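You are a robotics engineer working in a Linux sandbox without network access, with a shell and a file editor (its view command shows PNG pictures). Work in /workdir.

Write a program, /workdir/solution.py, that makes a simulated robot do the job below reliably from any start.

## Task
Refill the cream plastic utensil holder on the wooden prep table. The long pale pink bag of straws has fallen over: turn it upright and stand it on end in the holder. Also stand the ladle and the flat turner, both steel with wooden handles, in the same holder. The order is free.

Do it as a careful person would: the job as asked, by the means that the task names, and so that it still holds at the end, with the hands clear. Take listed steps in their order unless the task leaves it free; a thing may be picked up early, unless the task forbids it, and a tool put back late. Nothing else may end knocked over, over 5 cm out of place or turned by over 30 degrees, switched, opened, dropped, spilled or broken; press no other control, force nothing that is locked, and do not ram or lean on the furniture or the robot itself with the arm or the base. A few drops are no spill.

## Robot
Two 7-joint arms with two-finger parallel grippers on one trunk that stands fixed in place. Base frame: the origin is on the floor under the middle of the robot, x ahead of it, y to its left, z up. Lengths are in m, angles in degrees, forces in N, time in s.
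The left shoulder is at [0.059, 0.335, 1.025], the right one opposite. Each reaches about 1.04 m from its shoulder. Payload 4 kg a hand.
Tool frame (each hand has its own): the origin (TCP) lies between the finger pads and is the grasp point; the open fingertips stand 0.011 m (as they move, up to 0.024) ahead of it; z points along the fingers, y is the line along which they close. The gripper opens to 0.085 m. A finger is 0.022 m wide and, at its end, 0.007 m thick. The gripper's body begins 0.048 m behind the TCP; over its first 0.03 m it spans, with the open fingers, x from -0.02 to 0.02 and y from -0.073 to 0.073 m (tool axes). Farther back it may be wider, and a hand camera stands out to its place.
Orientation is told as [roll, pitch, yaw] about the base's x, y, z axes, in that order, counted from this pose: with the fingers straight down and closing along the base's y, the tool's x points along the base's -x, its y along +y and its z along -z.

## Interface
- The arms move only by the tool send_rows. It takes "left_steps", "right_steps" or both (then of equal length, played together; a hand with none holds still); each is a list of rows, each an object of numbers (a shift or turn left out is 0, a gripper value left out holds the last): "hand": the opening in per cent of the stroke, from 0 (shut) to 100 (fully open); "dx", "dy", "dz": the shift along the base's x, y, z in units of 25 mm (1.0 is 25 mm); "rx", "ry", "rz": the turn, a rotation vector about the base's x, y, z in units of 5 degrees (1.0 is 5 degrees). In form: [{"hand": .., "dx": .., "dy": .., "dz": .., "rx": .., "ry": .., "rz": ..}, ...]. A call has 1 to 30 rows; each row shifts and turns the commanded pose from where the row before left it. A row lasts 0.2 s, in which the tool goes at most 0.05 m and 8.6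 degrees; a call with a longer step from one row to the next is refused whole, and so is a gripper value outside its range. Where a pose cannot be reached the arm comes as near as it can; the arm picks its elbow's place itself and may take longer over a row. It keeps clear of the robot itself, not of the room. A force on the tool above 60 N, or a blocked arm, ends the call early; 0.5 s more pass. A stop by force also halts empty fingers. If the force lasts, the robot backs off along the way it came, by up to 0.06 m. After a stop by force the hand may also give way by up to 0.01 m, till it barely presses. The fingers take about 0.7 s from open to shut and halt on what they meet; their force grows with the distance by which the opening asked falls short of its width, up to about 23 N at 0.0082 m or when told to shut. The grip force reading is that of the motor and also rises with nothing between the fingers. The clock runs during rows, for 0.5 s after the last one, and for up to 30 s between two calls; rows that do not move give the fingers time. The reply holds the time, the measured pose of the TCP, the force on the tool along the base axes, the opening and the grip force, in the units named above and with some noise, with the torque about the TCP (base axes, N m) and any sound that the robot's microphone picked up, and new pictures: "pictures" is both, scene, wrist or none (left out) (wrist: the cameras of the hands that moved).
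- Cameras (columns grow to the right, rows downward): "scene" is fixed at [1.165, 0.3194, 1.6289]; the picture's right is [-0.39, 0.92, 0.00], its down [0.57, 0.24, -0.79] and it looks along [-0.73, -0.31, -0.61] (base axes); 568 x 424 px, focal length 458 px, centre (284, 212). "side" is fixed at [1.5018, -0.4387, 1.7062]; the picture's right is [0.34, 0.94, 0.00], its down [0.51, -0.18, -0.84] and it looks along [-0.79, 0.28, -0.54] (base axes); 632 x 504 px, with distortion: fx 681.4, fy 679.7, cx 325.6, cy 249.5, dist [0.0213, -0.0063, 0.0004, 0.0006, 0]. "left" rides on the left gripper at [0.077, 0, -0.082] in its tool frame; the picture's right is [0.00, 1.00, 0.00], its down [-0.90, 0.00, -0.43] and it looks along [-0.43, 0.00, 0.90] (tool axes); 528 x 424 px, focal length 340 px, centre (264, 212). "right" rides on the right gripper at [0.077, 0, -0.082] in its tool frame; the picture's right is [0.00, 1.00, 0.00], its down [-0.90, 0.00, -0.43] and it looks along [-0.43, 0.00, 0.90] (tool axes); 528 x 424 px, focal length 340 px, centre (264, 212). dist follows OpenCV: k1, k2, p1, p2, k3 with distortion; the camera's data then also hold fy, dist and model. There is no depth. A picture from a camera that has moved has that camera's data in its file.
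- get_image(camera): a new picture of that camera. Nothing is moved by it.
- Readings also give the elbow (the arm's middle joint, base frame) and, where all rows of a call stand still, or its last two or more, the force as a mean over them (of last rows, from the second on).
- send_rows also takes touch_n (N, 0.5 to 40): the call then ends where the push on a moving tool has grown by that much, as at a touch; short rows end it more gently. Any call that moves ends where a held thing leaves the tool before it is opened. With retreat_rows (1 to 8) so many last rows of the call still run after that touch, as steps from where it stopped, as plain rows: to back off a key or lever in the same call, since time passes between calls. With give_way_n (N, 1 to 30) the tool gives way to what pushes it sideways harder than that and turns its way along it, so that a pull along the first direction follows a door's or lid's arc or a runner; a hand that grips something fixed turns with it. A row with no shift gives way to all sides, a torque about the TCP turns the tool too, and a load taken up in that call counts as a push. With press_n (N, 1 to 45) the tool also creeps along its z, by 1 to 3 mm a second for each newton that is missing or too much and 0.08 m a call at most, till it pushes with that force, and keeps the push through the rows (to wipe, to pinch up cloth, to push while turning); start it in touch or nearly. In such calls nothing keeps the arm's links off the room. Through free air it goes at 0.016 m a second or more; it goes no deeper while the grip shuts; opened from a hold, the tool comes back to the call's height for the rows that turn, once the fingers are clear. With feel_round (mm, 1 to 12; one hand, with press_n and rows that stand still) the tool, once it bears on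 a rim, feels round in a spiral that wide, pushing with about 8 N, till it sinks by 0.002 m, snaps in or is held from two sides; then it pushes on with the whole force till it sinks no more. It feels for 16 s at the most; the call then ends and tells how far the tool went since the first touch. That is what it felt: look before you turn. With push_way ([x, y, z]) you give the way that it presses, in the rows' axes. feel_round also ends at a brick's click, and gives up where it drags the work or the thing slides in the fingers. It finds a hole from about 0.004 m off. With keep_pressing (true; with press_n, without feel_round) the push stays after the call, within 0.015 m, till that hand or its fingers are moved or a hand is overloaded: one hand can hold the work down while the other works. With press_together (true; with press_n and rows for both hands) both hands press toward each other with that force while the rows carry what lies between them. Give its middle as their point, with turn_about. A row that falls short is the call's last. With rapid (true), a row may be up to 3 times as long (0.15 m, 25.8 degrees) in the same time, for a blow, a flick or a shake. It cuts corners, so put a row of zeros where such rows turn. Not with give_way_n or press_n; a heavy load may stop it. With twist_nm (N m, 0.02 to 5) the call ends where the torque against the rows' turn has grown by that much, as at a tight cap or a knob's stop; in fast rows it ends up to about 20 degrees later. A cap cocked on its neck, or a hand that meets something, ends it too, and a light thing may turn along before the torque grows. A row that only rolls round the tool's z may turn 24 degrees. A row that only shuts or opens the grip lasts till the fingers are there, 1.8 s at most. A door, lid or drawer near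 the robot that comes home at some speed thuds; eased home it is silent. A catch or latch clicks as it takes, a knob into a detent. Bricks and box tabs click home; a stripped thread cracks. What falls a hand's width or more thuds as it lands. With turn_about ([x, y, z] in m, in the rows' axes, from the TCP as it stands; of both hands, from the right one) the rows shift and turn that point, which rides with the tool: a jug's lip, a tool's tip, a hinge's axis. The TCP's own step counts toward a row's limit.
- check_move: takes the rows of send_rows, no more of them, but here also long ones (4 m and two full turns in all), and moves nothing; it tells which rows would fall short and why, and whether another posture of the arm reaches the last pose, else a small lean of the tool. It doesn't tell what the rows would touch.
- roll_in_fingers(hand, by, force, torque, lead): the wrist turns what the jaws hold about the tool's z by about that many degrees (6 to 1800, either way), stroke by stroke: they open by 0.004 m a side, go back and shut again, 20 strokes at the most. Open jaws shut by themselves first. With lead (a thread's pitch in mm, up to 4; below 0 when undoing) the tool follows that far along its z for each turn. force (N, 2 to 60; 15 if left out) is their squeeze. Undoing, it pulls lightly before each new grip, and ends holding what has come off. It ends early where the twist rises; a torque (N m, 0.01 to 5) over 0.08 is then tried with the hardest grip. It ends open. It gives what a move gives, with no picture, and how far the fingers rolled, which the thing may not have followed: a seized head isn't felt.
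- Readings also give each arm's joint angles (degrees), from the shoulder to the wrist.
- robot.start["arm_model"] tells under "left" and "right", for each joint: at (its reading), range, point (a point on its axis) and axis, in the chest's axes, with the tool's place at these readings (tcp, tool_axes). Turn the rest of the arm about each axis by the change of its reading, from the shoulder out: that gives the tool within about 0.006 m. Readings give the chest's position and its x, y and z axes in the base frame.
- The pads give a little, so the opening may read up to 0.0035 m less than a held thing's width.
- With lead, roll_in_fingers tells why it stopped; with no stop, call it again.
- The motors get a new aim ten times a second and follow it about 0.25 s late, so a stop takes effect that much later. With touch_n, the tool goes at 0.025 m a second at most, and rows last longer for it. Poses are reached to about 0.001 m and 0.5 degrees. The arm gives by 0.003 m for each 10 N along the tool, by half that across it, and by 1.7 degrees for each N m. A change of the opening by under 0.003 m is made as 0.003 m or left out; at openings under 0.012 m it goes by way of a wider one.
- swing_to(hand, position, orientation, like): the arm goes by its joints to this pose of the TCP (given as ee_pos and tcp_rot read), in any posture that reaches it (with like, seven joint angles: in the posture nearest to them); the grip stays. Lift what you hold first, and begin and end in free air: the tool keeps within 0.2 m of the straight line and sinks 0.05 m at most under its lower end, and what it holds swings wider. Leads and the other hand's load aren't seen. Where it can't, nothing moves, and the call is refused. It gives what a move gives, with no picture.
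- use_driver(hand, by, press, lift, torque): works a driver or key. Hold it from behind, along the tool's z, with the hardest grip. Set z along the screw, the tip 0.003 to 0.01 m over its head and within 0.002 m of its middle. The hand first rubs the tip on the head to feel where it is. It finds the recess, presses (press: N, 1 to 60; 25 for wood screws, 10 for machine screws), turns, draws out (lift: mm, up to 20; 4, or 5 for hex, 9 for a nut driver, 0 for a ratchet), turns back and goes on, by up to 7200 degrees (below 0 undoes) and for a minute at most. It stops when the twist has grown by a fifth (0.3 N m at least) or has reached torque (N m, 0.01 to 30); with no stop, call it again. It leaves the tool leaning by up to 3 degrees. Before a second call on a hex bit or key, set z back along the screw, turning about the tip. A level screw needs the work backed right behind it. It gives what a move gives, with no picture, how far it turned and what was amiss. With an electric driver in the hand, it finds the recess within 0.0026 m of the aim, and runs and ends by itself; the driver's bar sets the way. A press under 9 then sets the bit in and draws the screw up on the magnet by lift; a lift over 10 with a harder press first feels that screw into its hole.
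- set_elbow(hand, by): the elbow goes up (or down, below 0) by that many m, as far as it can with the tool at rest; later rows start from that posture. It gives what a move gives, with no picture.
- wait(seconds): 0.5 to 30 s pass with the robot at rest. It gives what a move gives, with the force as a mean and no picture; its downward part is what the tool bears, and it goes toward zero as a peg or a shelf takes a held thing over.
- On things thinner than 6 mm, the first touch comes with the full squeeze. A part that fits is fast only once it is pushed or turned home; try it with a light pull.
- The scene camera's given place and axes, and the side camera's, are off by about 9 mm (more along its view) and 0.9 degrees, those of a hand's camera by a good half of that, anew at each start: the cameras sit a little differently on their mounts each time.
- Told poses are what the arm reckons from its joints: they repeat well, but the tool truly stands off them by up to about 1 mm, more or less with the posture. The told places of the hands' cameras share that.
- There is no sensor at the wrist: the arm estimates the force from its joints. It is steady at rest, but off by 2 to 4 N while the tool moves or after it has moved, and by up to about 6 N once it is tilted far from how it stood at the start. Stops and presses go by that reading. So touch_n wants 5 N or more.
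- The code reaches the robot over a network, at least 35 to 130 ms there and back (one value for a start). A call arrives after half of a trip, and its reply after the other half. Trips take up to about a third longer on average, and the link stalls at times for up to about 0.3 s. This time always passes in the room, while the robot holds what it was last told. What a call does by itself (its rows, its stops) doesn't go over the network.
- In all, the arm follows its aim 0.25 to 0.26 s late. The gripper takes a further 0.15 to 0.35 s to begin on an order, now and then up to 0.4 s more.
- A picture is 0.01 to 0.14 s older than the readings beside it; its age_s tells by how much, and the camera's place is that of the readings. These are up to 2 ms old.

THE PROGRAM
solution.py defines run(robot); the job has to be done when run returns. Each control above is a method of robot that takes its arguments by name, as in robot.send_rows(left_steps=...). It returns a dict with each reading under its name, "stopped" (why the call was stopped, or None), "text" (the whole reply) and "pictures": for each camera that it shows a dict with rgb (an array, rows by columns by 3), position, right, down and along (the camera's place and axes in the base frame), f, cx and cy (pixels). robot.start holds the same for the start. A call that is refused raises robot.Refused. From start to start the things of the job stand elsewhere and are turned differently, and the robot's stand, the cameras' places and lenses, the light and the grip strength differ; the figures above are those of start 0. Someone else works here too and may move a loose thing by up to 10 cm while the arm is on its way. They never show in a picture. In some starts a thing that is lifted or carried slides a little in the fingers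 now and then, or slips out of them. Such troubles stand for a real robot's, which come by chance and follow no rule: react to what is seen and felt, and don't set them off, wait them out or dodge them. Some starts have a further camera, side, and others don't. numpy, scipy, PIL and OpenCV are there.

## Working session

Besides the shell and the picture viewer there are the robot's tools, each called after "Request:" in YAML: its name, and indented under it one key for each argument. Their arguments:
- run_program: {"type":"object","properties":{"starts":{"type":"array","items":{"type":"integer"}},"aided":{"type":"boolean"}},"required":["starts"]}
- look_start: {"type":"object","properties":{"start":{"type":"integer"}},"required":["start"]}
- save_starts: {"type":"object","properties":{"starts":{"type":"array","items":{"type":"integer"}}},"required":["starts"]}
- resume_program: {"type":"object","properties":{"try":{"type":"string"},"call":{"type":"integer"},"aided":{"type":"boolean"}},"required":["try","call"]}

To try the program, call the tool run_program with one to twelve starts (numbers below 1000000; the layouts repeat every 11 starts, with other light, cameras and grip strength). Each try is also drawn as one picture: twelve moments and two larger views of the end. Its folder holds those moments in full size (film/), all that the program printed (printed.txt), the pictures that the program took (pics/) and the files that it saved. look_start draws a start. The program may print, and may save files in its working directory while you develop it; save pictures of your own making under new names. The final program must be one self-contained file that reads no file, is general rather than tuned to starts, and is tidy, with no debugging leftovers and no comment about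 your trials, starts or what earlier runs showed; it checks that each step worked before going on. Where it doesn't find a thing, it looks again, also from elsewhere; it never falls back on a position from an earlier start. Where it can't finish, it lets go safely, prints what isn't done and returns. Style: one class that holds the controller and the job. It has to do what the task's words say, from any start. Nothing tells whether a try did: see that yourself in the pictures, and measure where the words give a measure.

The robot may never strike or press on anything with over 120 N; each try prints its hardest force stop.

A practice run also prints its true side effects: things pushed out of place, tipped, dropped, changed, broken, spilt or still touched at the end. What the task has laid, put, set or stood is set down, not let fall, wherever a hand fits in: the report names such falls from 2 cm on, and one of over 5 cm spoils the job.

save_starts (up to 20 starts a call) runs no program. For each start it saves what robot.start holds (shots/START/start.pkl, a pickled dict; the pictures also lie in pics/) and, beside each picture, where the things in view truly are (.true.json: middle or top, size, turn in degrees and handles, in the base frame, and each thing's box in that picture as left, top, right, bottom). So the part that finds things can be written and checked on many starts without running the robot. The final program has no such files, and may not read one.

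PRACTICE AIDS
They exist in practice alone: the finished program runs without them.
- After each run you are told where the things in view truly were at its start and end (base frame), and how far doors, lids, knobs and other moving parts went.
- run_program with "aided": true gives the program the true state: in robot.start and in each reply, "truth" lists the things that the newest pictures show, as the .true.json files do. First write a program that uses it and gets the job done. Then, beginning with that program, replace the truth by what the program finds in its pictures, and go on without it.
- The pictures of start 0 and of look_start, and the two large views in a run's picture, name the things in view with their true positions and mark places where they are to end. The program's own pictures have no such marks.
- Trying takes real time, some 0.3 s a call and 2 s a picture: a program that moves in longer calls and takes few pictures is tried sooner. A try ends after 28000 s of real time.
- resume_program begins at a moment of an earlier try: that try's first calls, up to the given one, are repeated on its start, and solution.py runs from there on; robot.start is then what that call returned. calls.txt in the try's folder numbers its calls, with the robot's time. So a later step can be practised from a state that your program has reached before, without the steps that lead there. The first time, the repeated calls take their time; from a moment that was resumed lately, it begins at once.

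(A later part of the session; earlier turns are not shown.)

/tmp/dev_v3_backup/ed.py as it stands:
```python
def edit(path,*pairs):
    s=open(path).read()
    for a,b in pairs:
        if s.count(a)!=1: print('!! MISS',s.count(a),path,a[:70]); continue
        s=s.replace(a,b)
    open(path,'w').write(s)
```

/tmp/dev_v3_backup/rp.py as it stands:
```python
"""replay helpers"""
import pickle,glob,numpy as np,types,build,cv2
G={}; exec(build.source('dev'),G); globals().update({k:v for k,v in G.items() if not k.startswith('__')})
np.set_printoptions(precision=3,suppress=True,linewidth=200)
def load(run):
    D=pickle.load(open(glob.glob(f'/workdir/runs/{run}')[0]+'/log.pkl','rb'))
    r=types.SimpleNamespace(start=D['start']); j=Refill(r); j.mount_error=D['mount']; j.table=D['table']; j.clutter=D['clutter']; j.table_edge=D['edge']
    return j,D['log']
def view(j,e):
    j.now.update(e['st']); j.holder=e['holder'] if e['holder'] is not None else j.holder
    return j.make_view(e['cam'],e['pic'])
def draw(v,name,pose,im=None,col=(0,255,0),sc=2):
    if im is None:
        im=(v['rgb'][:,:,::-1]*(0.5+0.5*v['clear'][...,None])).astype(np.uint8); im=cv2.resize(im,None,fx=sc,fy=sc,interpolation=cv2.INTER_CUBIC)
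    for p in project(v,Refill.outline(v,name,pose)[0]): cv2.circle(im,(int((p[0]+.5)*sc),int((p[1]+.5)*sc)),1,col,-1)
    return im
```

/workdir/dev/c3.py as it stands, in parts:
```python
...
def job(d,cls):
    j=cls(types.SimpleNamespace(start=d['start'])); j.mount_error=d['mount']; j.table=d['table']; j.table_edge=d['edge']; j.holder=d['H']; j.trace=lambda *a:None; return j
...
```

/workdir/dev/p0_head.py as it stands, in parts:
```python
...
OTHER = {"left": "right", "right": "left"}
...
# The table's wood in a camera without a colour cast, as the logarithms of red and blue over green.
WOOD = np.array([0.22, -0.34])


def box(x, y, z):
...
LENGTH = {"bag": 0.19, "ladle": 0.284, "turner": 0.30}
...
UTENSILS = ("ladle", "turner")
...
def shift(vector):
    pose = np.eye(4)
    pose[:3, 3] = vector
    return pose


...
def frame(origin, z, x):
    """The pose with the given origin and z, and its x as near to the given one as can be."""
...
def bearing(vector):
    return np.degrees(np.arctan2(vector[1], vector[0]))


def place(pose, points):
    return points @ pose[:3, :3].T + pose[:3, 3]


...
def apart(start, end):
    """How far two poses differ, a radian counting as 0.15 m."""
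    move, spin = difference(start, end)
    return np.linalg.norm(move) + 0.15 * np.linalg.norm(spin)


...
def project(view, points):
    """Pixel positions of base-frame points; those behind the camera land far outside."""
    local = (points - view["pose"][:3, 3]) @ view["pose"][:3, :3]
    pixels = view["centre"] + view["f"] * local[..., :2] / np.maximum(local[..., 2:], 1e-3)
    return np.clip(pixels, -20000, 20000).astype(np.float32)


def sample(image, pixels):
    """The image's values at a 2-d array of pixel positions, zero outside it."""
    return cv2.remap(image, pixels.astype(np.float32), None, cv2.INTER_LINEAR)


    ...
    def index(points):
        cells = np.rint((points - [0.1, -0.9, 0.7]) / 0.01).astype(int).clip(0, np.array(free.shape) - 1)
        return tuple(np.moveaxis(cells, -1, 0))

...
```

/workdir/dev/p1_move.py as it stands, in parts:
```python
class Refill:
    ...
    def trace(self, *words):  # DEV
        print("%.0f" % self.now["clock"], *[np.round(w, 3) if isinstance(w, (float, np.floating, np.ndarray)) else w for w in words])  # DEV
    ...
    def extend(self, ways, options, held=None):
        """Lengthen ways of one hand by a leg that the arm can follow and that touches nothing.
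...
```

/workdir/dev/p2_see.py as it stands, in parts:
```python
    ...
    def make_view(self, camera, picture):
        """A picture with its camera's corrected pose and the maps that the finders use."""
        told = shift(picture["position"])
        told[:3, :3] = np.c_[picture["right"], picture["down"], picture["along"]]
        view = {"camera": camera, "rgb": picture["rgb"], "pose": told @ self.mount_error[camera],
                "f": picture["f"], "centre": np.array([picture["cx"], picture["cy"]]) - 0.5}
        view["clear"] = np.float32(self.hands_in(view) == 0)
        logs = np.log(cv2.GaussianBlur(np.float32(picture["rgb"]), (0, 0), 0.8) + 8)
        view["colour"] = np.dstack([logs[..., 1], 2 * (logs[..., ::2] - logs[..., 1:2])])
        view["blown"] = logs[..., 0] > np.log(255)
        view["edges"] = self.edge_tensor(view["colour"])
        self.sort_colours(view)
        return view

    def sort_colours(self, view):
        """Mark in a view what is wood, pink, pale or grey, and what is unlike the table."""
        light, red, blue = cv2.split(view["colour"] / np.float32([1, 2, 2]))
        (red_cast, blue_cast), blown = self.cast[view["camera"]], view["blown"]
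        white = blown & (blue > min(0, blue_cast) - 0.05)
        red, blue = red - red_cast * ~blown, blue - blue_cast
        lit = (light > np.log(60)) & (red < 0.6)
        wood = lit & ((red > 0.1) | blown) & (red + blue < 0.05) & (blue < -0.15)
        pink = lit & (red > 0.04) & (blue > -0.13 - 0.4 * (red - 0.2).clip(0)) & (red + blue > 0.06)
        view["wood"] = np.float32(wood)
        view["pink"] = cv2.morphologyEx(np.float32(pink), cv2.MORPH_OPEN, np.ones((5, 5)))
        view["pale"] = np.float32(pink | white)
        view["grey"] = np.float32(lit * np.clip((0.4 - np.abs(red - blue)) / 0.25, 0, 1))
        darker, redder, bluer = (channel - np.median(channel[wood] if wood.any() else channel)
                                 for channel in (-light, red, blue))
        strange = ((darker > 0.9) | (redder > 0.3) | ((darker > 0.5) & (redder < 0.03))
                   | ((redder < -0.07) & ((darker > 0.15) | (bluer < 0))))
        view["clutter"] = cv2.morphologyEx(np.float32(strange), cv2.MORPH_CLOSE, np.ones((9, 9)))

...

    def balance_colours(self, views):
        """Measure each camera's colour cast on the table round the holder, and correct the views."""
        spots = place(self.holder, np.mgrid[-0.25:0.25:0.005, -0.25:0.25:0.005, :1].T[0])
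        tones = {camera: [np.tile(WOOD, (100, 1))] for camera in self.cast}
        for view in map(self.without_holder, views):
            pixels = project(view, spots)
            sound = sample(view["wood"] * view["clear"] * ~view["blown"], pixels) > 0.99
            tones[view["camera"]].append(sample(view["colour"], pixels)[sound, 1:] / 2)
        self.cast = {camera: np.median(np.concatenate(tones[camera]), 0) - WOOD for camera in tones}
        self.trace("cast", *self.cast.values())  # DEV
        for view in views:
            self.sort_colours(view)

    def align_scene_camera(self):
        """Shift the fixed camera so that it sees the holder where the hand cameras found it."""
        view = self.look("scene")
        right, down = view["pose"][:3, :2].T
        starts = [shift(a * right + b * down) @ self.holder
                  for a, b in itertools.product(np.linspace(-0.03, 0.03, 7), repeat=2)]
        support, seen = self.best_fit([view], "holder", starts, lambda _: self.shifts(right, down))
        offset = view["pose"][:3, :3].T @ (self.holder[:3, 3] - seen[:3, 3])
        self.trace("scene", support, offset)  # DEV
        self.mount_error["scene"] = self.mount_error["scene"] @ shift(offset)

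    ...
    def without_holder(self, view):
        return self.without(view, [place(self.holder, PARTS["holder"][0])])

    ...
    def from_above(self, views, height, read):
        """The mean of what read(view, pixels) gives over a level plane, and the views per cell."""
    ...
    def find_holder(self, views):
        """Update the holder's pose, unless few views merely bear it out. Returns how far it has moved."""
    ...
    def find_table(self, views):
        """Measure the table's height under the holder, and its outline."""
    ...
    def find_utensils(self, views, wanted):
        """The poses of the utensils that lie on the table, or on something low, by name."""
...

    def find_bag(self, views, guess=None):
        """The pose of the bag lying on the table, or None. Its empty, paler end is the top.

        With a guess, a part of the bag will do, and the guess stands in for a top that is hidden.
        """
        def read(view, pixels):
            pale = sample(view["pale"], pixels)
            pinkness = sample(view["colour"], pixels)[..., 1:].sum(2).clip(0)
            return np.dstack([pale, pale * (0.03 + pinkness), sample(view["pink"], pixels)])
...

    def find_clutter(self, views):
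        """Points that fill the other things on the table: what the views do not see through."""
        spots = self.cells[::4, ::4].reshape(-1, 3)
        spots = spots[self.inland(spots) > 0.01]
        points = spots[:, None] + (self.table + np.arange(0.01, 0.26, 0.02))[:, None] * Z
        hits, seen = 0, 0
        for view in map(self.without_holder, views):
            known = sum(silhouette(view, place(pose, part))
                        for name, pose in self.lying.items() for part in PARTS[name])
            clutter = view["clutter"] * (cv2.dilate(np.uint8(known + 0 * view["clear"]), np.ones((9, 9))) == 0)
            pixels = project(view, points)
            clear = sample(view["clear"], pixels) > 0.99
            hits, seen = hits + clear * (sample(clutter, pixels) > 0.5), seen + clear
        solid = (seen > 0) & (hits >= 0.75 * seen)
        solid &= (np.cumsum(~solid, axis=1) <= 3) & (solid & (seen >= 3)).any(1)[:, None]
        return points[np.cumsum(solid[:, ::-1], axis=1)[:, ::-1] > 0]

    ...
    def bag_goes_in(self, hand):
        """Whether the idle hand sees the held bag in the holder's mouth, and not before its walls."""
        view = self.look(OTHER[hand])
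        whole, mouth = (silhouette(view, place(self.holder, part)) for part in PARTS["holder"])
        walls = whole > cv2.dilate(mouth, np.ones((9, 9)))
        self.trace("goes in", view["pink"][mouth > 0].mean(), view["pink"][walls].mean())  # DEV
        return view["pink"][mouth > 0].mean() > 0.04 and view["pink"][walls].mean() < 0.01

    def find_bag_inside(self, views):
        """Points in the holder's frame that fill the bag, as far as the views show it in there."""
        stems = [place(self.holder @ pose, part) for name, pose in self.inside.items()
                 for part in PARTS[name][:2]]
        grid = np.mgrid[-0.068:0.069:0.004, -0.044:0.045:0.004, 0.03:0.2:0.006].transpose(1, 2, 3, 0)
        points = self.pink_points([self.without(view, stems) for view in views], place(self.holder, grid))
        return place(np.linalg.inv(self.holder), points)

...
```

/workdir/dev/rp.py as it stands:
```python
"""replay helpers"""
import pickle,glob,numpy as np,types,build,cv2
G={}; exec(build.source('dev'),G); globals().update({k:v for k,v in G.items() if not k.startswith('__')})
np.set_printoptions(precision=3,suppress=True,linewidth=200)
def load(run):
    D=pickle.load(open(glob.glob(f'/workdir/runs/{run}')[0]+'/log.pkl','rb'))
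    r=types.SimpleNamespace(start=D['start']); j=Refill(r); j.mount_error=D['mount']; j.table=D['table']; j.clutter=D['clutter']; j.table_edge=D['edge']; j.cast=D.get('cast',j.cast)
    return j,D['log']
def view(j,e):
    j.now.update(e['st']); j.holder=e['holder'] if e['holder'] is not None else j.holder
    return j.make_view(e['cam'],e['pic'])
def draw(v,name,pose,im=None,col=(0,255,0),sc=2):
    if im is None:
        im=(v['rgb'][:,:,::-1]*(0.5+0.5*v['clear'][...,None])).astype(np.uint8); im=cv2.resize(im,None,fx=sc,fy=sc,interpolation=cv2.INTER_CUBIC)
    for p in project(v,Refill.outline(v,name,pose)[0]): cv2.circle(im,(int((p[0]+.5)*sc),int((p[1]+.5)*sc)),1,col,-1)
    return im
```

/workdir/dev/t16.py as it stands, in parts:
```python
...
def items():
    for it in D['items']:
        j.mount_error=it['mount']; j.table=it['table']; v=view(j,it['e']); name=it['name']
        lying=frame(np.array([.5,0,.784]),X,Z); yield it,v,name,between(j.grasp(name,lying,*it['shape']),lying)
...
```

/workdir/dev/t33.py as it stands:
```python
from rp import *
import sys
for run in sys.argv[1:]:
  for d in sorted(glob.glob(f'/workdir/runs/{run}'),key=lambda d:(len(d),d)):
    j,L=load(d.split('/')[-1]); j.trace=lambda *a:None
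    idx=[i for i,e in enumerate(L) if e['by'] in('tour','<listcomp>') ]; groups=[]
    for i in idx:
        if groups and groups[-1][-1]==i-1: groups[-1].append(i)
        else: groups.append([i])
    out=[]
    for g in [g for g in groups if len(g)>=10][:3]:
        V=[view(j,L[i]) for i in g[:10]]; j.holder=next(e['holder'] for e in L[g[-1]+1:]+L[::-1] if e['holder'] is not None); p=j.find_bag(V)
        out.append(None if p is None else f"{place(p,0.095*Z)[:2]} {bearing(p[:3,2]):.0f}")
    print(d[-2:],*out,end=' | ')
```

View /workdir/dev/m.png

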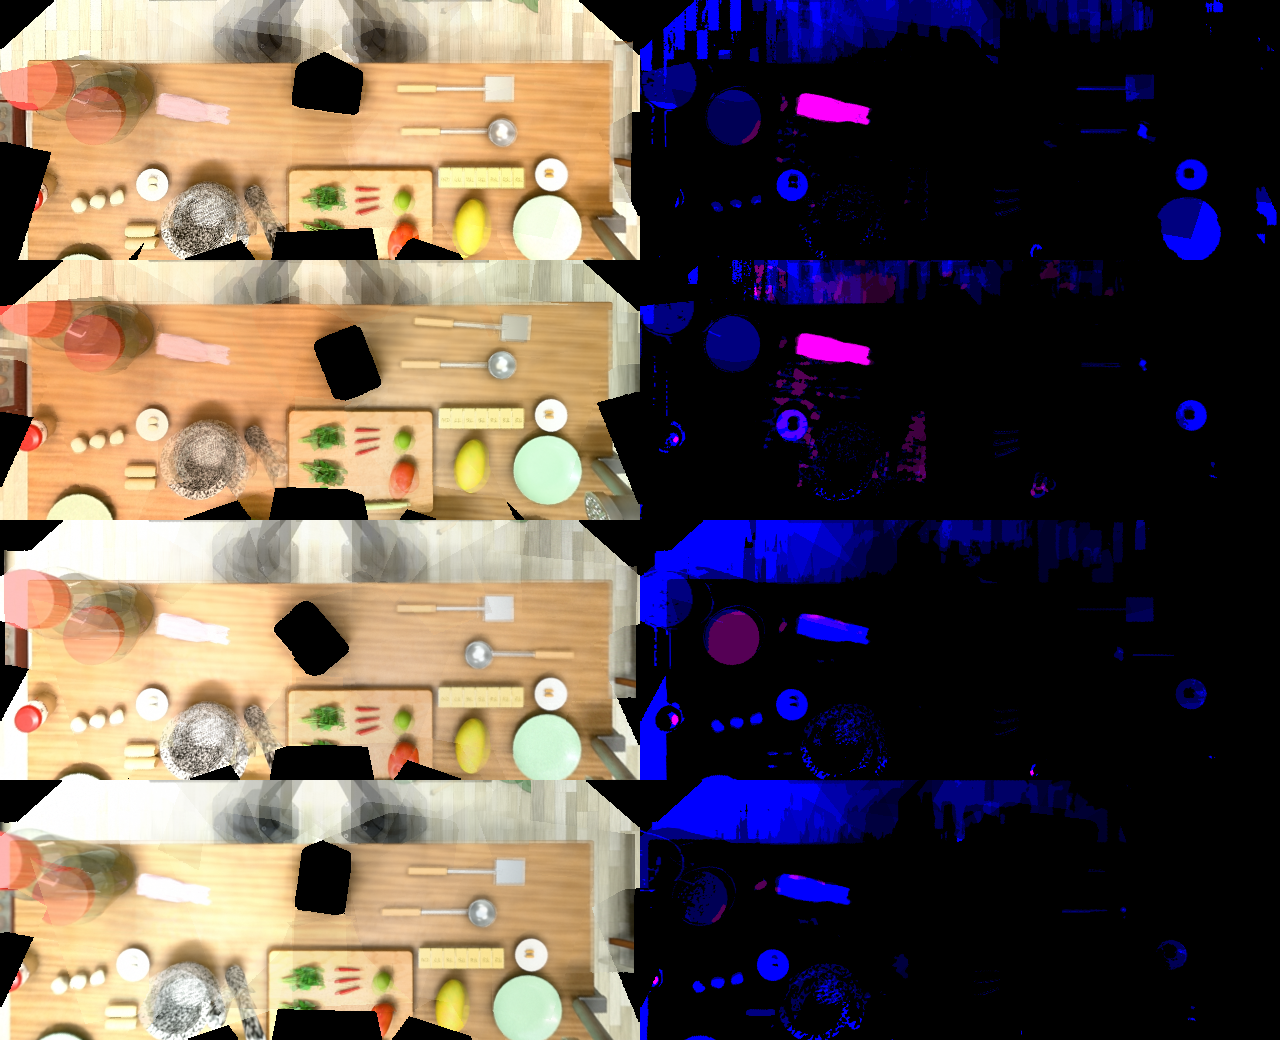

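```bash
cd /workdir/dev; cat > e.py <<'EOF'
from ed import edit
edit('p2_see.py',('red - red_cast * ~blown,','red - red_cast / (1 + blown),'))
s=open('p2_see.py').read()
a=s.index('    def find_bag(self, views, guess=None):'); b=s.index('    def find_clutter(')
s=s[:a]+'''    def bag_patches(self, pale, pink):
        """Masks of the patches on the table that might be the bag, the pinkest first."""
        inland = self.inland(self.cells)
        pink = pink * (inland > -0.1)
        for shares in (np.where(inland > 0, pale, pink), pink):
            mask = ndimage.binary_opening(ndimage.binary_closing(shares > 0.5), iterations=2)
            labels = ndimage.label(mask)[0]
            masses = np.bincount(labels.ravel(), (shares + 4 * pink).ravel())[1:]
            yield from (labels == label + 1 for label in np.argsort(-masses)[:6])

    def find_bag(self, views, guess=None):
        """The pose of the bag lying on the table, or None. Its empty, paler end is the top.

        With a guess, a part of the bag will do, and the guess stands in for a top that is hidden.
        """
        def read(view, pixels):
            pale = sample(view["pale"], pixels)
            pinkness = sample(view["colour"], pixels)[..., 1:].sum(2).clip(0)
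            return np.dstack([pale, sample(view["pink"], pixels), pale * (0.03 + pinkness)])

        maps, count = self.from_above([self.without_holder(view) for view in views], 0.018, read)
        shortest = 0.14 if guess is None else 0.06
        for patch in self.bag_patches(maps[..., 0], maps[..., 1]):
            spots = self.cells[patch] + (self.table + 0.015) * Z
            along, across, _ = np.linalg.svd(spots - spots.mean(0), full_matrices=False)[2]
            run = spots @ along
            low, high = np.percentile(run, [0.5, 99.5])
            fuller = np.average(run, weights=maps[patch][:, 2]) - (low + high) / 2
            if shortest < high - low < 0.23 and 0.008 < np.std(spots @ across) < 0.022:
                if (-fuller if guess is None else along @ guess[:3, 2]) < 0:
                    along, run, high = -along, -run, -low
                top = spots[run > high - 0.04].mean(0)
                top += (high + 0.012 - top @ along) * along
                around_top = np.linalg.norm((self.cells - top)[..., :2], axis=2) < 0.012
                if guess is not None and not count[around_top].all():
                    top += ((place(guess, LENGTH["bag"] * Z) - top) @ along) * along
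                self.trace("bag", np.ptp(run), np.std(spots @ across), fuller, top - 0.095 * along, bearing(along))  # DEV
                return frame(top - LENGTH["bag"] * along, along, Z)
        return None

'''+s[b:]
open('p2_see.py','w').write(s)
EOF
python3 e.py; cat > c5.py <<'EOF'
"""stress: artificial cast and exposure"""
from c2 import *
import sys
rng=np.random.default_rng(int(sys.argv[1]))
def warp(e,c,x):
    lin=(np.float32(e['pic']['rgb'])/255)**2.2*np.float32(np.exp(2.2*np.array([c[0],0,c[1]]))*x)
    return dict(e,pic=dict(e['pic'],rgb=np.uint8(np.clip(255*lin**(1/2.2)+rng.normal(0,1.5,lin.shape),0,255))))
def evaluate(d,c,x):
    j=job(d); f=(lambda e:warp(e,c,x)) if x else (lambda e:e)
    V=[view(j,f(e)) for e in d['tour']]; j.holder=None; j.table=.78
    try: j.find_holder(V)
    except RuntimeError: return dict(holder=9)
    j.balance_colours(V+[view(j,f(e)) for e in d['held'] if e['cam']=='scene'][:1]) if 0 else None
    H=j.holder; S=[view(j,f(e)) for e in d['held'] if e['cam']=='scene'][:1]; j.holder=H; j.balance_colours(V+S); j.find_table(V)
    r=dict(holder=np.linalg.norm((j.holder-d['H'])[:3,3]),edge=j.inland(np.array([.6,0])))
    r['bag']=j.find_bag(V); j.lying=j.find_utensils(V,set(UTENSILS)); r.update(j.lying)
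    if r['bag'] is not None: j.lying['bag']=r['bag']
    r['clutter']=len(j.find_clutter(V))
    r['again']=[j.find_bag([view(j,f(e))],r['bag']) for e in d['again']] if r['bag'] is not None else []
    I=[view(j,f(e)) for e in d['inside']]; r['in']=len(j.find_bag_inside(I))
    r['walls']=0
    for e in d['held'][-1:]:
        if e['by']=='bag_goes_in':
            v=view(j,f(e)); j.look=lambda c:v; r['goes']=j.bag_goes_in(OTHER[e['cam']])
    return r
good=[d for d in D if 44<=d['s']<=67 and d['s']%11 not in(2,4) and d['s'] not in(58,45)]
for d in good[int(sys.argv[1])::2][:int(sys.argv[2])]:
    b=evaluate(d,0,0); out=[]
    for c,x in(((.14,-.12),1),((.13,-.1),1.6),((-.11,.12),1),((-.1,.1),1.7),((0,0),2.1),((0,0),.4),((.08,.08),1),((-.08,-.1),1.3)):
        r=evaluate(d,c,x); bad=[]
        if r['holder']>.006: bad.append('holder')
        else:
            if abs(r['edge']-b['edge'])>.02: bad.append('edge%.0f'%(100*(r['edge']-b['edge'])))
            for n in LENGTH:
                if r.get(n) is None: bad.append('no '+n)
                elif apart(r[n]@shift(LENGTH[n]*Z),b[n]@shift(LENGTH[n]*Z))>.012: bad.append(n+'%.0f'%(1000*apart(r[n],b[n])))
            if any(p is None or apart(p,q)>.015 for p,q in zip(r['again'],b['again']) if q is not None): bad.append('again')
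            if not .6<r['in']/b['in']<1.6: bad.append('in%.1f'%(r['in']/b['in']))
            if not .6<r['clutter']/b['clutter']<1.5: bad.append('cl%.1f'%(r['clutter']/b['clutter']))
            if r.get('goes')!=b.get('goes'): bad.append('goes')
        out.append(' '.join(bad) or '.')
    print(d['s'],*out,sep=' | ',flush=True)
EOF
(python3 c3.py 0 > /tmp/a.txt 2>&1 & python3 c3.py 1 > /tmp/b.txt 2>&1; wait); sort -n /tmp/a.txt /tmp/b.txt | cut -d'|' -f1,4 | tr -s ' ' | tr -d ',' | sed 's/| \[[^]]*\]//; s/ in .*//' | tr '\n' ';' | cut -c1-1800; echo;  time (python3 c5.py 0 5 > /tmp/a.txt 2>&1 & python3 c5.py 1 5 > /tmp/b.txt 2>&1; wait); cat /tmp/a.txt /tmp/b.txt | cut -c1-200
```

```text
0  (-2 2 1) [0 1 3];1  (-3 1 0) [-1 0 1];4  (-1 1 0) [];6  (0 3 1) [3 2 3];16  (-5 3 0) [-2 -1 2];20  (-2 1 0) [0 0 2];21  (-2 3 1) [0 0 3];22  (-3 1 0) [-1 3 2];23  (-2 1 1) [0 0 2];24  (-2 1 1) [];25  (0 0 0) [0 1 3];26  (-1 3 0) [];27  (-4 3 1) [-1 1 2];28  (-3 2 0) [-1 -1 0];29  (-2 0 0) [0 3 2];30  (-3 0 0) [-1 0 1];31  (-3 2 1) [0 0 2];32  (-1 3 0) [-1 2 3];33  (-1 1 0) [0 1 3];34  (-1 1 0) [1 2 3];35  (-3 3 1) [];36  (0 2 0) [1 2 3];37  (0 1 0) [];38  (-2 2 0) [0 0 3];39  (-2 2 1) [0 0 2];40  (-3 2 0) [0 1 3];41  (-4 1 0) [-1 -1 1];42  (-4 2 0) [-1 0 1];43  (-2 4 1) [0 1 3];44  (-3 1 0) [0 0 1];45  (-2 2 0) [0 0 0];46  (-1 2 0) [];47  (-3 2 0) [0 1 2];48  (-5 3 0) [];49  (-5 3 0) [0 3 4];50  (-2 2 0) [0 2 4];51  (-1 0 0) [0 0 4];52  (-1 1 0) [-1 -1 -1];53  (-1 1 0) [3 3 5];54  (-1 2 0) [0 2 5];55  (-1 0 0) [0 3 4];56  (1 2 1) [2 3 5];57  (1 3 1) [];58  (-1 2 0) [None None None];59  (-3 1 0) [];60  (-3 3 1) [0 0 2];61  (-3 2 0) [0 1 2];62  (-3 1 0) [0 0 2];63  (-2 2 0) [0 0 2];64  (-2 2 0) [0 1 3];65  (-3 2 0) [-1 0 2];66  (0 0 1) [1 2 5];67  (-1 1 0) [0 3 2];901  (-2 3 1) [0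 1 3];904  (-4 2 1) [];905  (0 0 0) [3 2 3];910  (-3 3 0) [0 0 3];911  (-4 2 1) [-1 -1 1];917  (-2 0 0) [];920  (-1 1 1) [-1 1 3];

67 | . | edge14 no bag cl0.5 | . | . | . | . | . | .
65 | . | edge6 no bag | . | . | . | . | . | .
63 | . | . | . | . | cl0.4 | . | . | .
61 | . | edge12 no bag | . | . | . | . | . | .
56 | . | edge3 | edge-14 no ladle no turner in0.3 | edge-12 ladle520 no turner in0.5 | . | . | . | .
66 | . | . | . | . | . | . | . | .
64 | . | edge4 | edge-14 bag527 again cl0.2 | no bag cl0.2 | cl0.3 | . | . | .
62 | . | ladle15 | . | holder | holder | . | . | .
60 | . | cl0.3 | . | holder | holder | . | . | .
55 | . | . | . | . | . | . | . | .
real	4m58.060s
user	8m53.397s
sys	0m5.056s
```

```bash
cd /workdir/dev; cat > c6.py <<'EOF'
from c2 import *
import sys
rng=np.random.default_rng(0)
def warp(e,c,x):
    lin=(np.float32(e['pic']['rgb'])/255)**2.2*np.float32(np.exp(2.2*np.array([c[0],0,c[1]]))*x)
    return dict(e,pic=dict(e['pic'],rgb=np.uint8(np.clip(255*lin**(1/2.2)+rng.normal(0,1.5,lin.shape),0,255))))
ims=[]
for s,c,x in eval(sys.argv[1]):
    d=[d for d in D if d['s']==s][0]; j=job(d); V=[view(j,warp(e,c,x)) for e in d['tour']]; j.holder=d['H']; j.balance_colours(V); j.find_table(V); print(s,j.cast['left'],j.cast['right'],j.inland(np.array([.6,0])),j.find_bag(V) is not None)
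    W=[j.without_holder(v) for v in V]
    rgb=j.from_above(W,0.018,lambda v,p:np.float32(sample(v['rgb'],p)))[0]
    m=j.from_above(W,0.018,lambda v,p:np.dstack([sample(v['pale'],p),.5*sample(v['wood'],p),sample(v['pink'],p)]))[0]
    ims.append(np.hstack([rgb[...,::-1],255*m]))
cv2.imwrite('m.png',np.uint8(np.vstack(ims)))
EOF
python3 c6.py "[(67,(.13,-.1),1.6),(64,(-.11,.12),1),(62,(0,0),2.1)]"
```

```text
67 [ 0.111 -0.008] [-0.09   0.118] 0.27982485660511947 False
64 [-0.083  0.121] [-0.08  -0.138] 0.012015411244823127 True
62 [ 0.044 -0.052] [ 0.059 -0.057] 0.19750002622604368 True
```

View /workdir/dev/m.png

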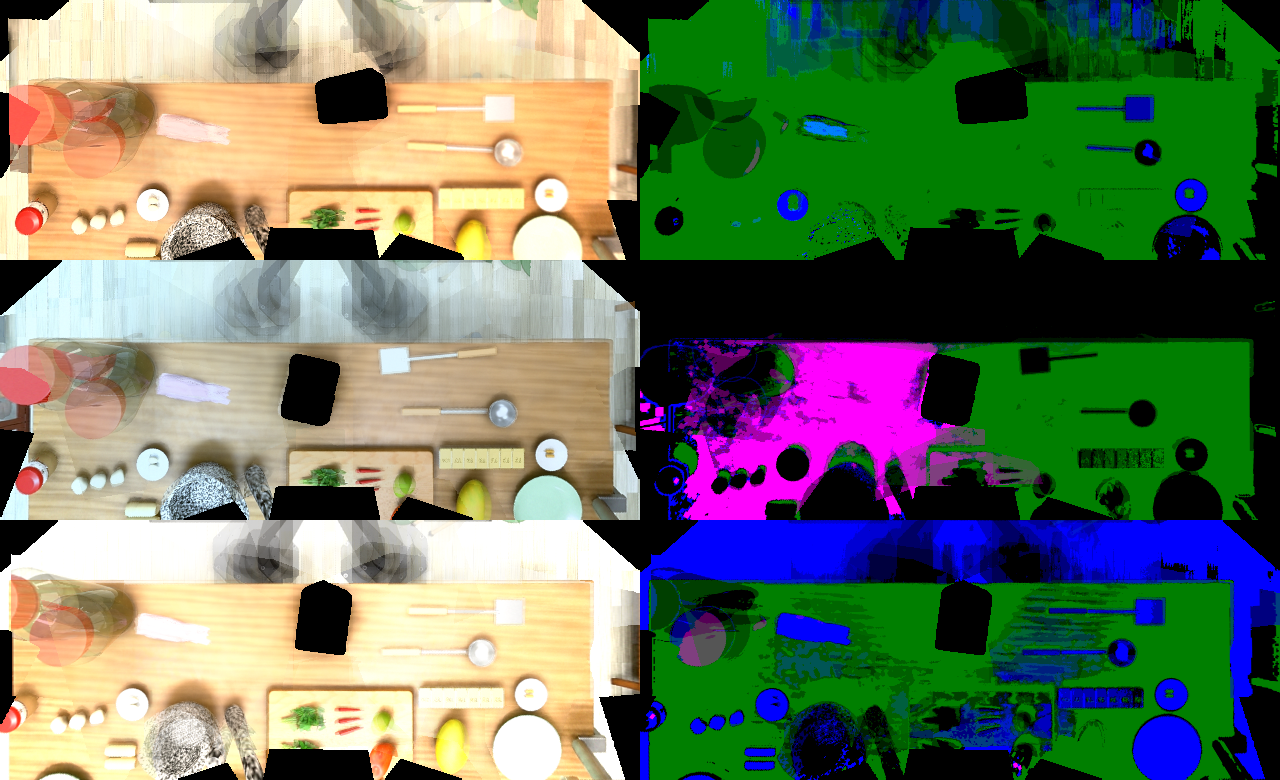

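```bash
cd /workdir/dev; cat > e.py <<'EOF'
s=open('p2_see.py').read()
a=s.index('    def balance_colours('); b=s.index('    def align_scene_camera(')
s=s[:a]+'''    def balance_colours(self, views):
        """Measure each camera's colour cast on the table beside the holder, and correct the views."""
        spots = self.holder[:3, 3] + np.mgrid[-0.04:0.07:0.005, -0.35:0.35:0.005, :1].T[0]
        samples = {camera: [] for camera in self.cast}
        for view in map(self.without_holder, views):
            pixels = project(view, spots)
            samples[view["camera"]].extend(sample(view["rgb"], pixels)[sample(view["clear"], pixels) > 0.99])
        for camera, rgb in samples.items():
            rgb = np.reshape(rgb, (-1, 3))
            logs = np.log(rgb + 8.0)
            sound = (rgb[:, :2] < BLOWN) & (logs[:, :1] - logs[:, 2:] > 0.2)
            casts = np.where(sound, logs[:, ::2] - logs[:, 1:2] - WOOD, np.nan)
            self.cast[camera] = np.nanmedian(np.r_[casts, np.zeros((len(rgb) // 10 + 100, 2))], axis=0)
        self.trace("cast", *self.cast.values())  # DEV
        for view in views:
            self.sort_colours(view)

'''+s[b:]
s=s.replace('view["blown"] = logs[..., 0] > np.log(255)','view["blown"] = logs[..., 0] > np.log(BLOWN + 8)')
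open('p2_see.py','w').write(s)
from ed import edit
edit('p0_head.py',('WOOD = np.array([0.22, -0.34])\n','WOOD = np.array([0.22, -0.34])\nBLOWN = 247\n'))
EOF
python3 e.py; python3 c6.py "[(67,(.13,-.1),1.6),(64,(-.11,.12),1),(62,(0,0),2.1),(58,(0,0),1),(920,(0,0),1),(21,(0,0),1)]"; python3 - <<'EOF'
from c2 import *
C=[]
for d in D:
    j=job(d); V=[view(j,e) for e in d['tour']]; S=[view(j,e) for e in d['held'] if e['cam']=='scene'][:1]; j.holder=d['H']; j.balance_colours(V+S); C.append(np.r_[j.cast['left'],j.cast['right'],j.cast['scene']])
print(np.percentile(C,[0,5,25,50,75,95,100],axis=0))
EOF
time (python3 c5.py 0 4 > /tmp/a.txt 2>&1 & python3 c5.py 1 5 > /tmp/b.txt 2>&1; wait); cat /tmp/a.txt /tmp/b.txt | cut -c1-200
```

```text
67 [ 0.055 -0.07 ] [ 0.098 -0.039] 0.17249997534115658 True
64 [-0.089  0.142] [-0.156  0.135] 0.14850756381384178 True
62 [0.   0.01] [0.    0.005] 0.1999999642372131 True
58 [-0.025 -0.01 ] [ 0.143 -0.093] 0.24960080909803706 True
920 [-0.022  0.052] [0.    0.044] 0.19750002622604368 True
21 [ 0.159 -0.065] [0.    0.021] 0.14853597985827283 True
[[-0.062 -0.084 -0.071 -0.106 -0.056 -0.129]
 [-0.053 -0.059 -0.034 -0.057 -0.034 -0.102]
 [-0.022 -0.002 -0.014 -0.011 -0.    -0.051]
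 [-0.002  0.016  0.     0.007  0.019 -0.012]
 [ 0.013  0.037  0.013  0.034  0.035  0.   ]
 [ 0.038  0.067  0.04   0.054  0.052  0.01 ]
 [ 0.159  0.084  0.143  0.099  0.085  0.035]]
67 | . | edge3 | . | . | . | . | . | .
65 | . | . | . | . | . | . | . | .
63 | . | again cl0.4 | . | . | cl0.3 | . | . | .
61 | . | edge3 | . | . | . | . | . | .
66 | . | . | . | . | . | . | . | .
64 | no bag | edge5 cl0.5 | . | . | cl0.3 | . | . | again
62 | edge4 | cl0.5 | . | holder | holder | . | . | .
60 | no bag | cl0.3 | . | holder | holder | . | . | no bag
55 | . | cl0.6 | . | . | cl0.5 | . | . | .
real	4m15.120s
user	7m43.332s
sys	0m4.975s
```

```bash
cd /workdir/dev; python3 c6.py "[(64,(.14,-.12),1),(60,(.14,-.12),1),(60,(-.08,-.1),1.3)]"
```

```text
64 [ 0.149 -0.065] [ 0.062 -0.001] 0.1507735650086075 False
60 [ 0.091 -0.065] [ 0.    -0.049] 0.2173640634495152 False
60 [-0.115 -0.049] [-0.074 -0.049] 0.1999999642372131 False
```

View /workdir/dev/m.png

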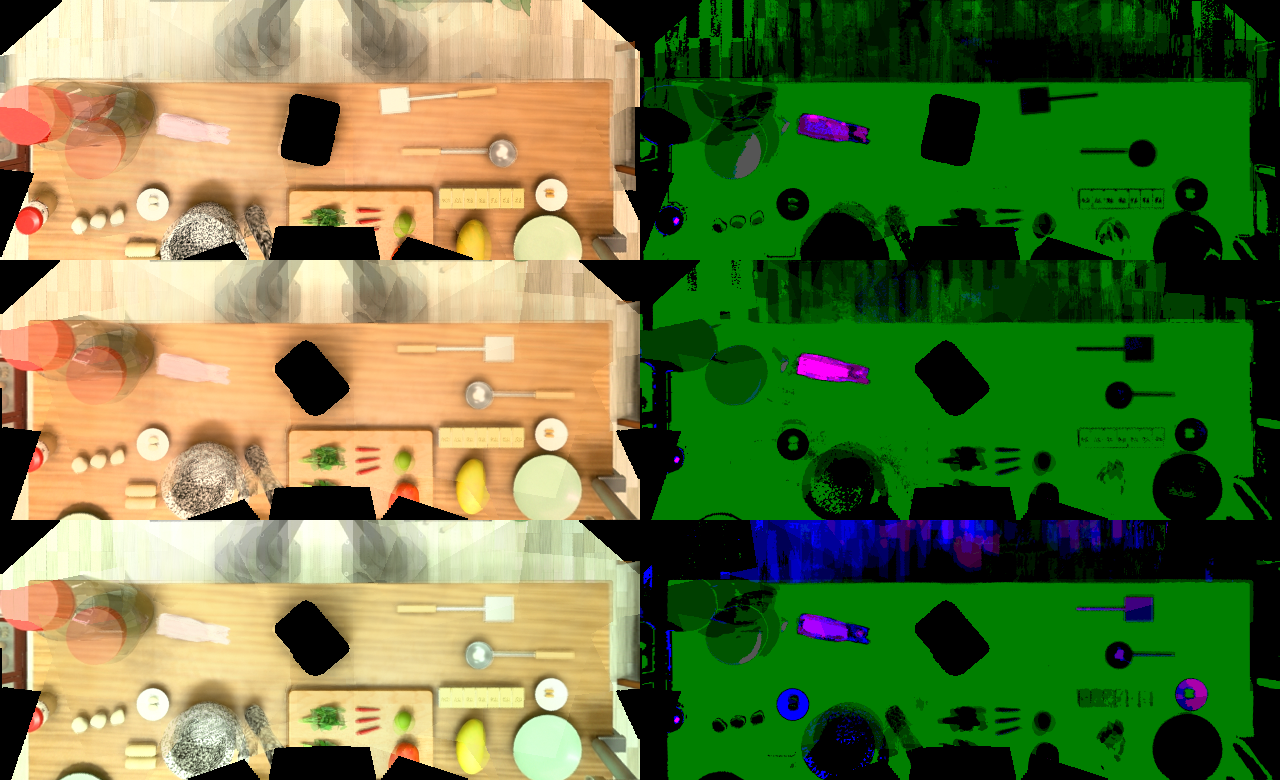

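```bash
cd /workdir/dev; cat > e.py <<'EOF'
from ed import edit
edit('p2_see.py',
('''        white = blown & (blue > min(0, blue_cast) - 0.05)
''','''        white = blown * np.clip(5 * (blue - min(0, blue_cast) + 0.18), 0, 1)
'''),
('view["pale"] = np.float32(pink | white)','view["pale"] = np.float32(np.maximum(pink, white))'))
s=open('p2_see.py').read()
a=s.index('    def bag_patches('); b=s.index('    def find_clutter(')
s=s[:a]+'''    def bag_patches(self, pale, pink):
        """Masks of the patches on the table that might be the bag, each with a cost."""
        inland = self.inland(self.cells)
        pink = pink * (inland > -0.1)
        pale = np.where(inland > 0, pale, pink)
        for mask, cost in ((pale > 0.5, 0), (pale > 0.3, 0.01), (pale > 0.75, 0.01), (pink > 0.5, 0.01)):
            labels = ndimage.label(ndimage.binary_opening(ndimage.binary_closing(mask), iterations=2))[0]
            for label in np.argsort(-np.bincount(labels.ravel())[1:])[:8] + 1:
                yield labels == label, cost + 0.05 * (pink[labels == label].mean() < 0.2)

    def find_bag(self, views, guess=None):
        """The pose of the bag lying on the table, or None. Its empty, paler end is the top.

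        With a guess, a part of the bag will do, and the guess stands in for a top that is hidden.
        """
        def read(view, pixels):
            pale = sample(view["pale"], pixels)
            pinkness = sample(view["colour"], pixels)[..., 1:].sum(2).clip(0)
            return np.dstack([pale, sample(view["pink"], pixels), pale * (0.03 + pinkness)])

        maps, count = self.from_above([self.without_holder(view) for view in views], 0.018, read)
        shortest, fits = 0.13 if guess is None else 0.06, []
        for patch, cost in self.bag_patches(maps[..., 0], maps[..., 1]):
            spots = self.cells[patch] + (self.table + 0.015) * Z
            along, across, _ = np.linalg.svd(spots - spots.mean(0), full_matrices=False)[2]
            run, spread = spots @ along, np.std(spots @ across)
            low, high = np.percentile(run, [0.5, 99.5])
            if not (shortest < high - low < 0.23 and 0.008 < spread < 0.022):
                continue
            fuller = np.average(run, weights=maps[patch][:, 2] + 1e-6) - (low + high) / 2
            if (-fuller if guess is None else along @ guess[:3, 2]) < 0:
                along, run, low, high = -along, -run, -high, -low
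            top = spots[run > high - 0.04].mean(0)
            top += (high + 0.012 - top @ along) * along
            around_top = np.linalg.norm((self.cells - top)[..., :2], axis=2) < 0.012
            if guess is not None and not count[around_top].all():
                top += ((place(guess, LENGTH["bag"] * Z) - top) @ along) * along
            cost += abs(high - low - 0.177) * (1 if guess is None else 0.4) + 4 * abs(spread - 0.014)
            fits.append((cost, frame(top - LENGTH["bag"] * along, along, Z)))
            self.trace("  patch", cost, high - low, spread, fuller, top - 0.095 * along, bearing(along))  # DEV
        return min(fits, key=lambda fit: fit[0])[1] if fits else None

'''+s[b:]
open('p2_see.py','w').write(s)
EOF
python3 e.py; python3 - <<'EOF'
from c2 import *
for s in(0,58,920,44):
    d=[d for d in D if d['s']==s][0]; j=job(d); V=[view(j,e) for e in d['tour']]; j.holder=d['H']; j.balance_colours(V)
    j.trace=lambda *a:print(s,*[np.round(x,4) for x in a[1:]]); p=j.find_bag(V)
    if s==920:
        for e in d['again']: print('again'); j.find_bag([view(j,e)],p)
EOF
(python3 c3.py 0 > /tmp/a.txt 2>&1 & python3 c3.py 1 > /tmp/b.txt 2>&1; wait); sort -n /tmp/a.txt /tmp/b.txt | cut -d'|' -f1,4 | tr -s ' ' | tr -d ',' | sed 's/| \[[^]]*\]//; s/ in .*//' | tr '\n' ';' | cut -c1-1800; echo; (python3 c5.py 0 4 > /tmp/a.txt 2>&1 & python3 c5.py 1 5 > /tmp/b.txt 2>&1; wait); cat /tmp/a.txt /tmp/b.txt | cut -c1-200
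```

```text
0 0.0048 0.1769 0.0152 0.0116 [ 0.524 -0.312  0.794] 79.5286
0 0.0201 0.1811 0.0155 0.0106 [ 0.525 -0.312  0.794] 79.9064
0 0.0167 0.1736 0.0148 0.0118 [ 0.524 -0.314  0.794] 79.5741
0 0.0163 0.175 0.0151 0.0111 [ 0.524 -0.314  0.794] 79.6688
58 0.0069 0.1791 0.0152 0.0092 [ 0.475 -0.311  0.793] 79.4089
58 0.0217 0.1823 0.0156 0.0091 [ 0.475 -0.31   0.793] 79.4929
58 0.0877 0.2018 0.0147 -0.0734 [ 0.796 -0.75   0.793] -12.9489
58 0.0147 0.1758 0.0149 0.0088 [ 0.475 -0.313  0.793] 79.3564
58 0.0163 0.1786 0.0152 0.0092 [ 0.475 -0.311  0.793] 79.2728
920 0.0542 0.1779 0.0148 0.017 [ 0.526 -0.36   0.795] 79.3856
920 0.0699 0.1817 0.0153 0.0178 [ 0.526 -0.358  0.795] 79.3561
920 0.0621 0.175 0.014 0.0171 [ 0.525 -0.362  0.795] 79.3302
again
920 0.0552 0.1857 0.0144 0.0244 [ 0.525 -0.359  0.795] 79.1809
920 0.1142 0.0758 0.0199 0.0003 [ 0.674 -0.495  0.795] 32.3646
920 0.0664 0.1867 0.0146 0.0247 [ 0.525 -0.359  0.795] 79.4225
920 0.1242 0.0768 0.02 0.0002 [ 0.671 -0.489  0.795] 24.2296
920 0.0634 0.1841 0.0141 0.024 [ 0.525 -0.361  0.795] 79.125
920 0.1232 0.0745 0.0195 -0.0001 [ 0.676 -0.5    0.795] 38.8552
again
920 0.0594 0.1941 0.0146 0.0207 [ 0.525 -0.359  0.795] 79.1917
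920 0.1011 0.0728 0.0116 0.0007 [ 0.746 -0.506  0.795] 115.9515
920 0.0709 0.1966 0.0147 0.0207 [ 0.526 -0.357  0.795] 79.1976
920 0.1096 0.0754 0.0118 0.0007 [ 0.746 -0.504  0.795] 118.2472
920 0.0682 0.1937 0.0144 0.0206 [ 0.526 -0.359  0.795] 79.3026
920 0.1136 0.0708 0.0112 0.0016 [ 0.745 -0.507  0.795] 113.888
again
920 0.0696 0.2161 0.015 0.0281 [ 0.526 -0.355  0.795] 78.6086
920 0.0808 0.218 0.0151 -0.0271 [ 0.526 -0.355  0.795] 78.4995
920 0.0779 0.2136 0.0148 0.0272 [ 0.525 -0.357  0.795] 78.6345
44 0.0077 0.1786 0.0155 0.0082 [ 0.525 -0.312  0.793] 79.2352
44 0.0251 0.1851 0.0158 0.0062 [ 0.525 -0.312  0.793] 79.5127
44 0.0165 0.1751 0.0152 0.0076 [ 0.524 -0.315  0.793] 79.3295
44 0.0174 0.1783 0.0155 0.0082 [ 0.524 -0.313  0.793] 79.2395
0  (-3 2 1) [0 1 2];1  (-3 1 0) [-1 0 1];4  (-1 1 0) [];6  (0 3 1) [3 2 3];16  (-5 3 0) [-1 -1 1];20  (-3 1 0) [0 0 2];21  (-2 2 1) [0 0 3];22  (-3 1 0) [-1 3 2];23  (-3 1 0) [0 0 2];24  (-2 1 0) [];25  (0 0 0) [0 1 3];26  (-1 3 0) [];27  (-4 3 1) [-1 1 2];28  (-3 2 0) [-1 -2 0];29  (-2 0 0) [0 0 2];30  (-3 0 0) [-1 -1 1];31  (-4 2 1) [0 0 2];32  (-3 3 1) [-1 0 2];33  (-3 1 1) [0 1 3];34  (-1 1 0) [1 2 3];35  (-4 3 0) [];36  (-1 2 0) [1 1 3];37  (0 1 0) [];38  (-2 2 0) [0 0 1];39  (-3 2 0) [0 0 2];40  (-3 2 0) [0 1 3];41  (-4 1 0) [-1 -2 1];42  (-4 2 0) [-3 -1 1];43  (-2 4 1) [0 1 3];44  (-3 1 0) [0 0 1];45  (-3 2 0) [0 0 0];46  (-1 2 1) [];47  (-3 2 0) [-1 1 2];48  (-4 3 0) [];49  (-4 3 0) [1 3 4];50  (-2 2 1) [0 2 4];51  (-2 0 0) [0 0 2];52  (0 1 0) [0 0 0];53  (-1 1 0) [0 3 5];54  (-2 2 1) [0 1 3];55  (-1 0 0) [0 3 5];56  (0 2 1) [2 3 5];57  (1 4 1) [];58  (-1 2 0) [None None None];59  (-2 1 0) [];60  (-3 3 0) [-3 -1 2];61  (-3 2 0) [-1 -1 1];62  (-2 1 0) [0 0 2];63  (-2 2 0) [0 0 2];64  (-2 2 0) [-1 1 3];65  (-3 2 0) [-1 0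 2];66  (0 0 0) [1 2 5];67  (-2 1 1) [0 1 2];901  (-3 2 0) [0 0 3];904  (-4 2 1) [];905  (0 0 0) [3 2 3];910  (-3 2 0) [0 0 3];911  (-4 1 1) [-1 -1 1];917  (-2 0 0) [];920  (0 1 0) [0 1 5];

67 | . | edge3 | . | . | . | . | . | .
65 | . | . | . | . | . | . | . | .
63 | . | again cl0.4 | . | . | cl0.3 | . | . | .
61 | . | edge3 | . | . | . | . | . | .
66 | . | . | . | . | . | . | . | .
64 | . | edge5 cl0.5 | . | . | cl0.3 | . | . | .
62 | . | cl0.5 | . | holder | holder | . | . | .
60 | . | cl0.3 | . | holder | holder | . | . | .
55 | . | again cl0.6 | . | . | cl0.5 | . | . | .
```

```bash
cd /workdir/dev; cat > e.py <<'EOF'
from ed import edit
edit('p2_see.py',
('''            cost += abs(high - low - 0.177) * (1 if guess is None else 0.4) + 4 * abs(spread - 0.014)
            fits.append((cost, frame(top - LENGTH["bag"] * along, along, Z)))
''','''            pose = frame(top - LENGTH["bag"] * along, along, Z)
            cost += abs(high - low - 0.177) + 4 * abs(spread - 0.015)
            if guess is not None or cost < 0.075:
                fits.append((cost if guess is None else cost + apart(guess, pose), pose))
'''))
EOF
python3 e.py; (python3 c3.py 0 > /tmp/a.txt 2>&1 & python3 c3.py 1 > /tmp/b.txt 2>&1; wait); sort -n /tmp/a.txt /tmp/b.txt | cut -d'|' -f1,4 | tr -s ' ' | tr -d ',' | sed 's/| \[[^]]*\]//; s/ in .*//' | grep "None\|[0-9][0-9] [0-9-]*)\|([0-9-][0-9][0-9]\|Error"; wc -l /tmp/a.txt /tmp/b.txt | tail -1; for r in 038_start65 038_start59 038_start57 037_start46 036_start42 034_start917 037_start45; do python3 t33.py $r; done; echo; grep -h " bag 0" ../runs/038_start65/trace.txt | cut -c1-80;  grep -v "  moved\|holder\|^[0-9]* watch\|straws\|again\| bag 0" ../runs/038_start65/trace.txt | head -40 | cut -c1-130
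```

```text
58  (-1 2 0) [None None None]
  60 total
65 [ 0.575 -0.312] 79 [ 0.576 -0.241] 90 [ 0.558 -0.269] 102 | 59 [ 0.475 -0.362] 79 None | 57 [ 0.525 -0.315] 90 | 46 [ 0.526 -0.315] 89 None None | 42 [ 0.574 -0.314] 79 [ 0.569 -0.302] 81 | 17 [ 0.476 -0.362] 79 [ 0.473 -0.359] 80 None | 45 [ 0.574 -0.311] 79 [ 0.574 -0.311] 79 None | 
15 bag 0.184 0.009 [ 0.575 -0.312  0.795] 79.289
40 bag 0.191 0.008 [ 0.575 -0.311  0.795] 79.0
42 bag 0.202 0.007 [ 0.575 -0.31   0.795] 79.054
44 bag 0.145 0.009 [ 0.577 -0.308  0.795] 80.211
70 bag 0.175 0.008 [ 0.576 -0.241  0.795] 89.842
92 bag 0.183 0.009 [ 0.576 -0.238  0.795] 89.518
94 bag 0.188 0.008 [ 0.575 -0.238  0.795] 89.225
95 bag 0.193 -0.007 [ 0.575 -0.238  0.795] 89.233
128 bag 0.192 0.008 [ 0.575 -0.325  0.795] 90.951
129 bag 0.202 0.008 [ 0.575 -0.323  0.795] 91.089
131 bag 0.198 0.01 [ 0.576 -0.318  0.795] 91.131
156 bag 0.181 -0.01 [ 0.558 -0.269  0.795] 102.016
178 bag 0.186 0.01 [ 0.557 -0.267  0.795] 102.017
180 bag 0.186 0.009 [ 0.558 -0.27   0.795] 102.096
182 bag 0.18 -0.009 [ 0.557 -0.27   0.795] 101.967
213 bag 0.192 -0.008 [ 0.586 -0.324  0.795] 101.691
215 bag 0.207 -0.008 [ 0.585 -0.32   0.795] 101.151
216 bag 0.194 -0.009 [ 0.584 -0.322  0.795] 101.357
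15 advance left -2.465
15 advance right 0.163
15 table 0.78
15 scene 0.831 [-0.009 -0.003  0.   ]
15 ladle 0.956 1.0 [0.639 0.298 0.784] -78.146
15 turner 0.942 1.0 [0.52  0.34  0.784] 90.018
15 == bag real 57.082
38 way right 1.562 (0.019, 0, 1) heading 107.16 [0.029 0.    0.018]
47   felt right [ 0.589 -0.235  0.809] [ 0.     0.    -0.001] [-1.5, -0.6, 1.8]
50   grip right 0 0.002 37.6
52 stopped stopped in row 8 (right hand): the held thing left the tool; the commanded pose is now the measured one
Trouble: stopped in row 8 (right hand): the held thing left the tool; the commanded pose is now the measured one
70 turner 0.969 1.0 [0.52  0.34  0.784] 90.042
70 ladle 0.958 1.0 [0.639 0.298 0.784] -78.117
70 == bag real 237.842
90 way right 1.981 (0.1, 0, 1) heading 89.914 [ 0.576 -0.306  0.795]
98   felt right [ 0.576 -0.243  0.808] [-0.001  0.     0.   ] [-0.4, 0.3, 1.5]
101   grip right 0.02 0.019 3.0
111   felt right [ 0.577 -0.335  0.809] [-0.001 -0.001 -0.001] [-1.5, 0.3, 3.0]
113   grip right 0.085 0.085 0.1
115 == bag real 412.153
125 way right 1.333 (0.021, 8, 1) heading 107.143 [0.029 0.    0.018]
133   felt right [ 0.574 -0.246  0.809] [-0.  0.  0.] [-1.5, 0.0, 2.0]
135   grip right 0 0.002 37.2
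138 stopped stopped in row 8 (right hand): the held thing left the tool; the commanded pose is now the measured one
Trouble: stopped in row 8 (right hand): the held thing left the tool; the commanded pose is now the measured one
156 ladle 0.968 1.0 [0.639 0.298 0.784] -78.158
156 turner 0.955 1.0 [0.521 0.34  0.784] 89.984
156 == bag real 560.15
176 way right 2.206 (0.1, -15, 1) heading 102.016 [ 0.583 -0.305  0.795]
184   felt right [ 0.56 -0.28  0.81] [-0.    -0.001  0.   ] [-0.2, -0.9, 0.1]
186   grip right 0.02 0.018 2.8
197   felt right [ 0.591 -0.34   0.811] [-0.001 -0.    -0.001] [-0.3, -0.9, 2.6]
199   grip right 0.085 0.085 0.0
201 == bag real 729.987
211 way right 1.41 (0.021, 8, 1) heading 107.179 [0.029 0.    0.018]
219   felt right [ 0.57  -0.244  0.809] [-0.001  0.     0.   ] [-0.6, 0.9, 0.8]
222   grip right 0 0.002 37.3
230 hang [ -46.  -21. -122.] tips [57. -1.] swing 3 -> [ 0. 15.]
234 hang [ -38.   -6. -124.] tips [58. 15.] swing 5 -> [ 0. -6.]
```

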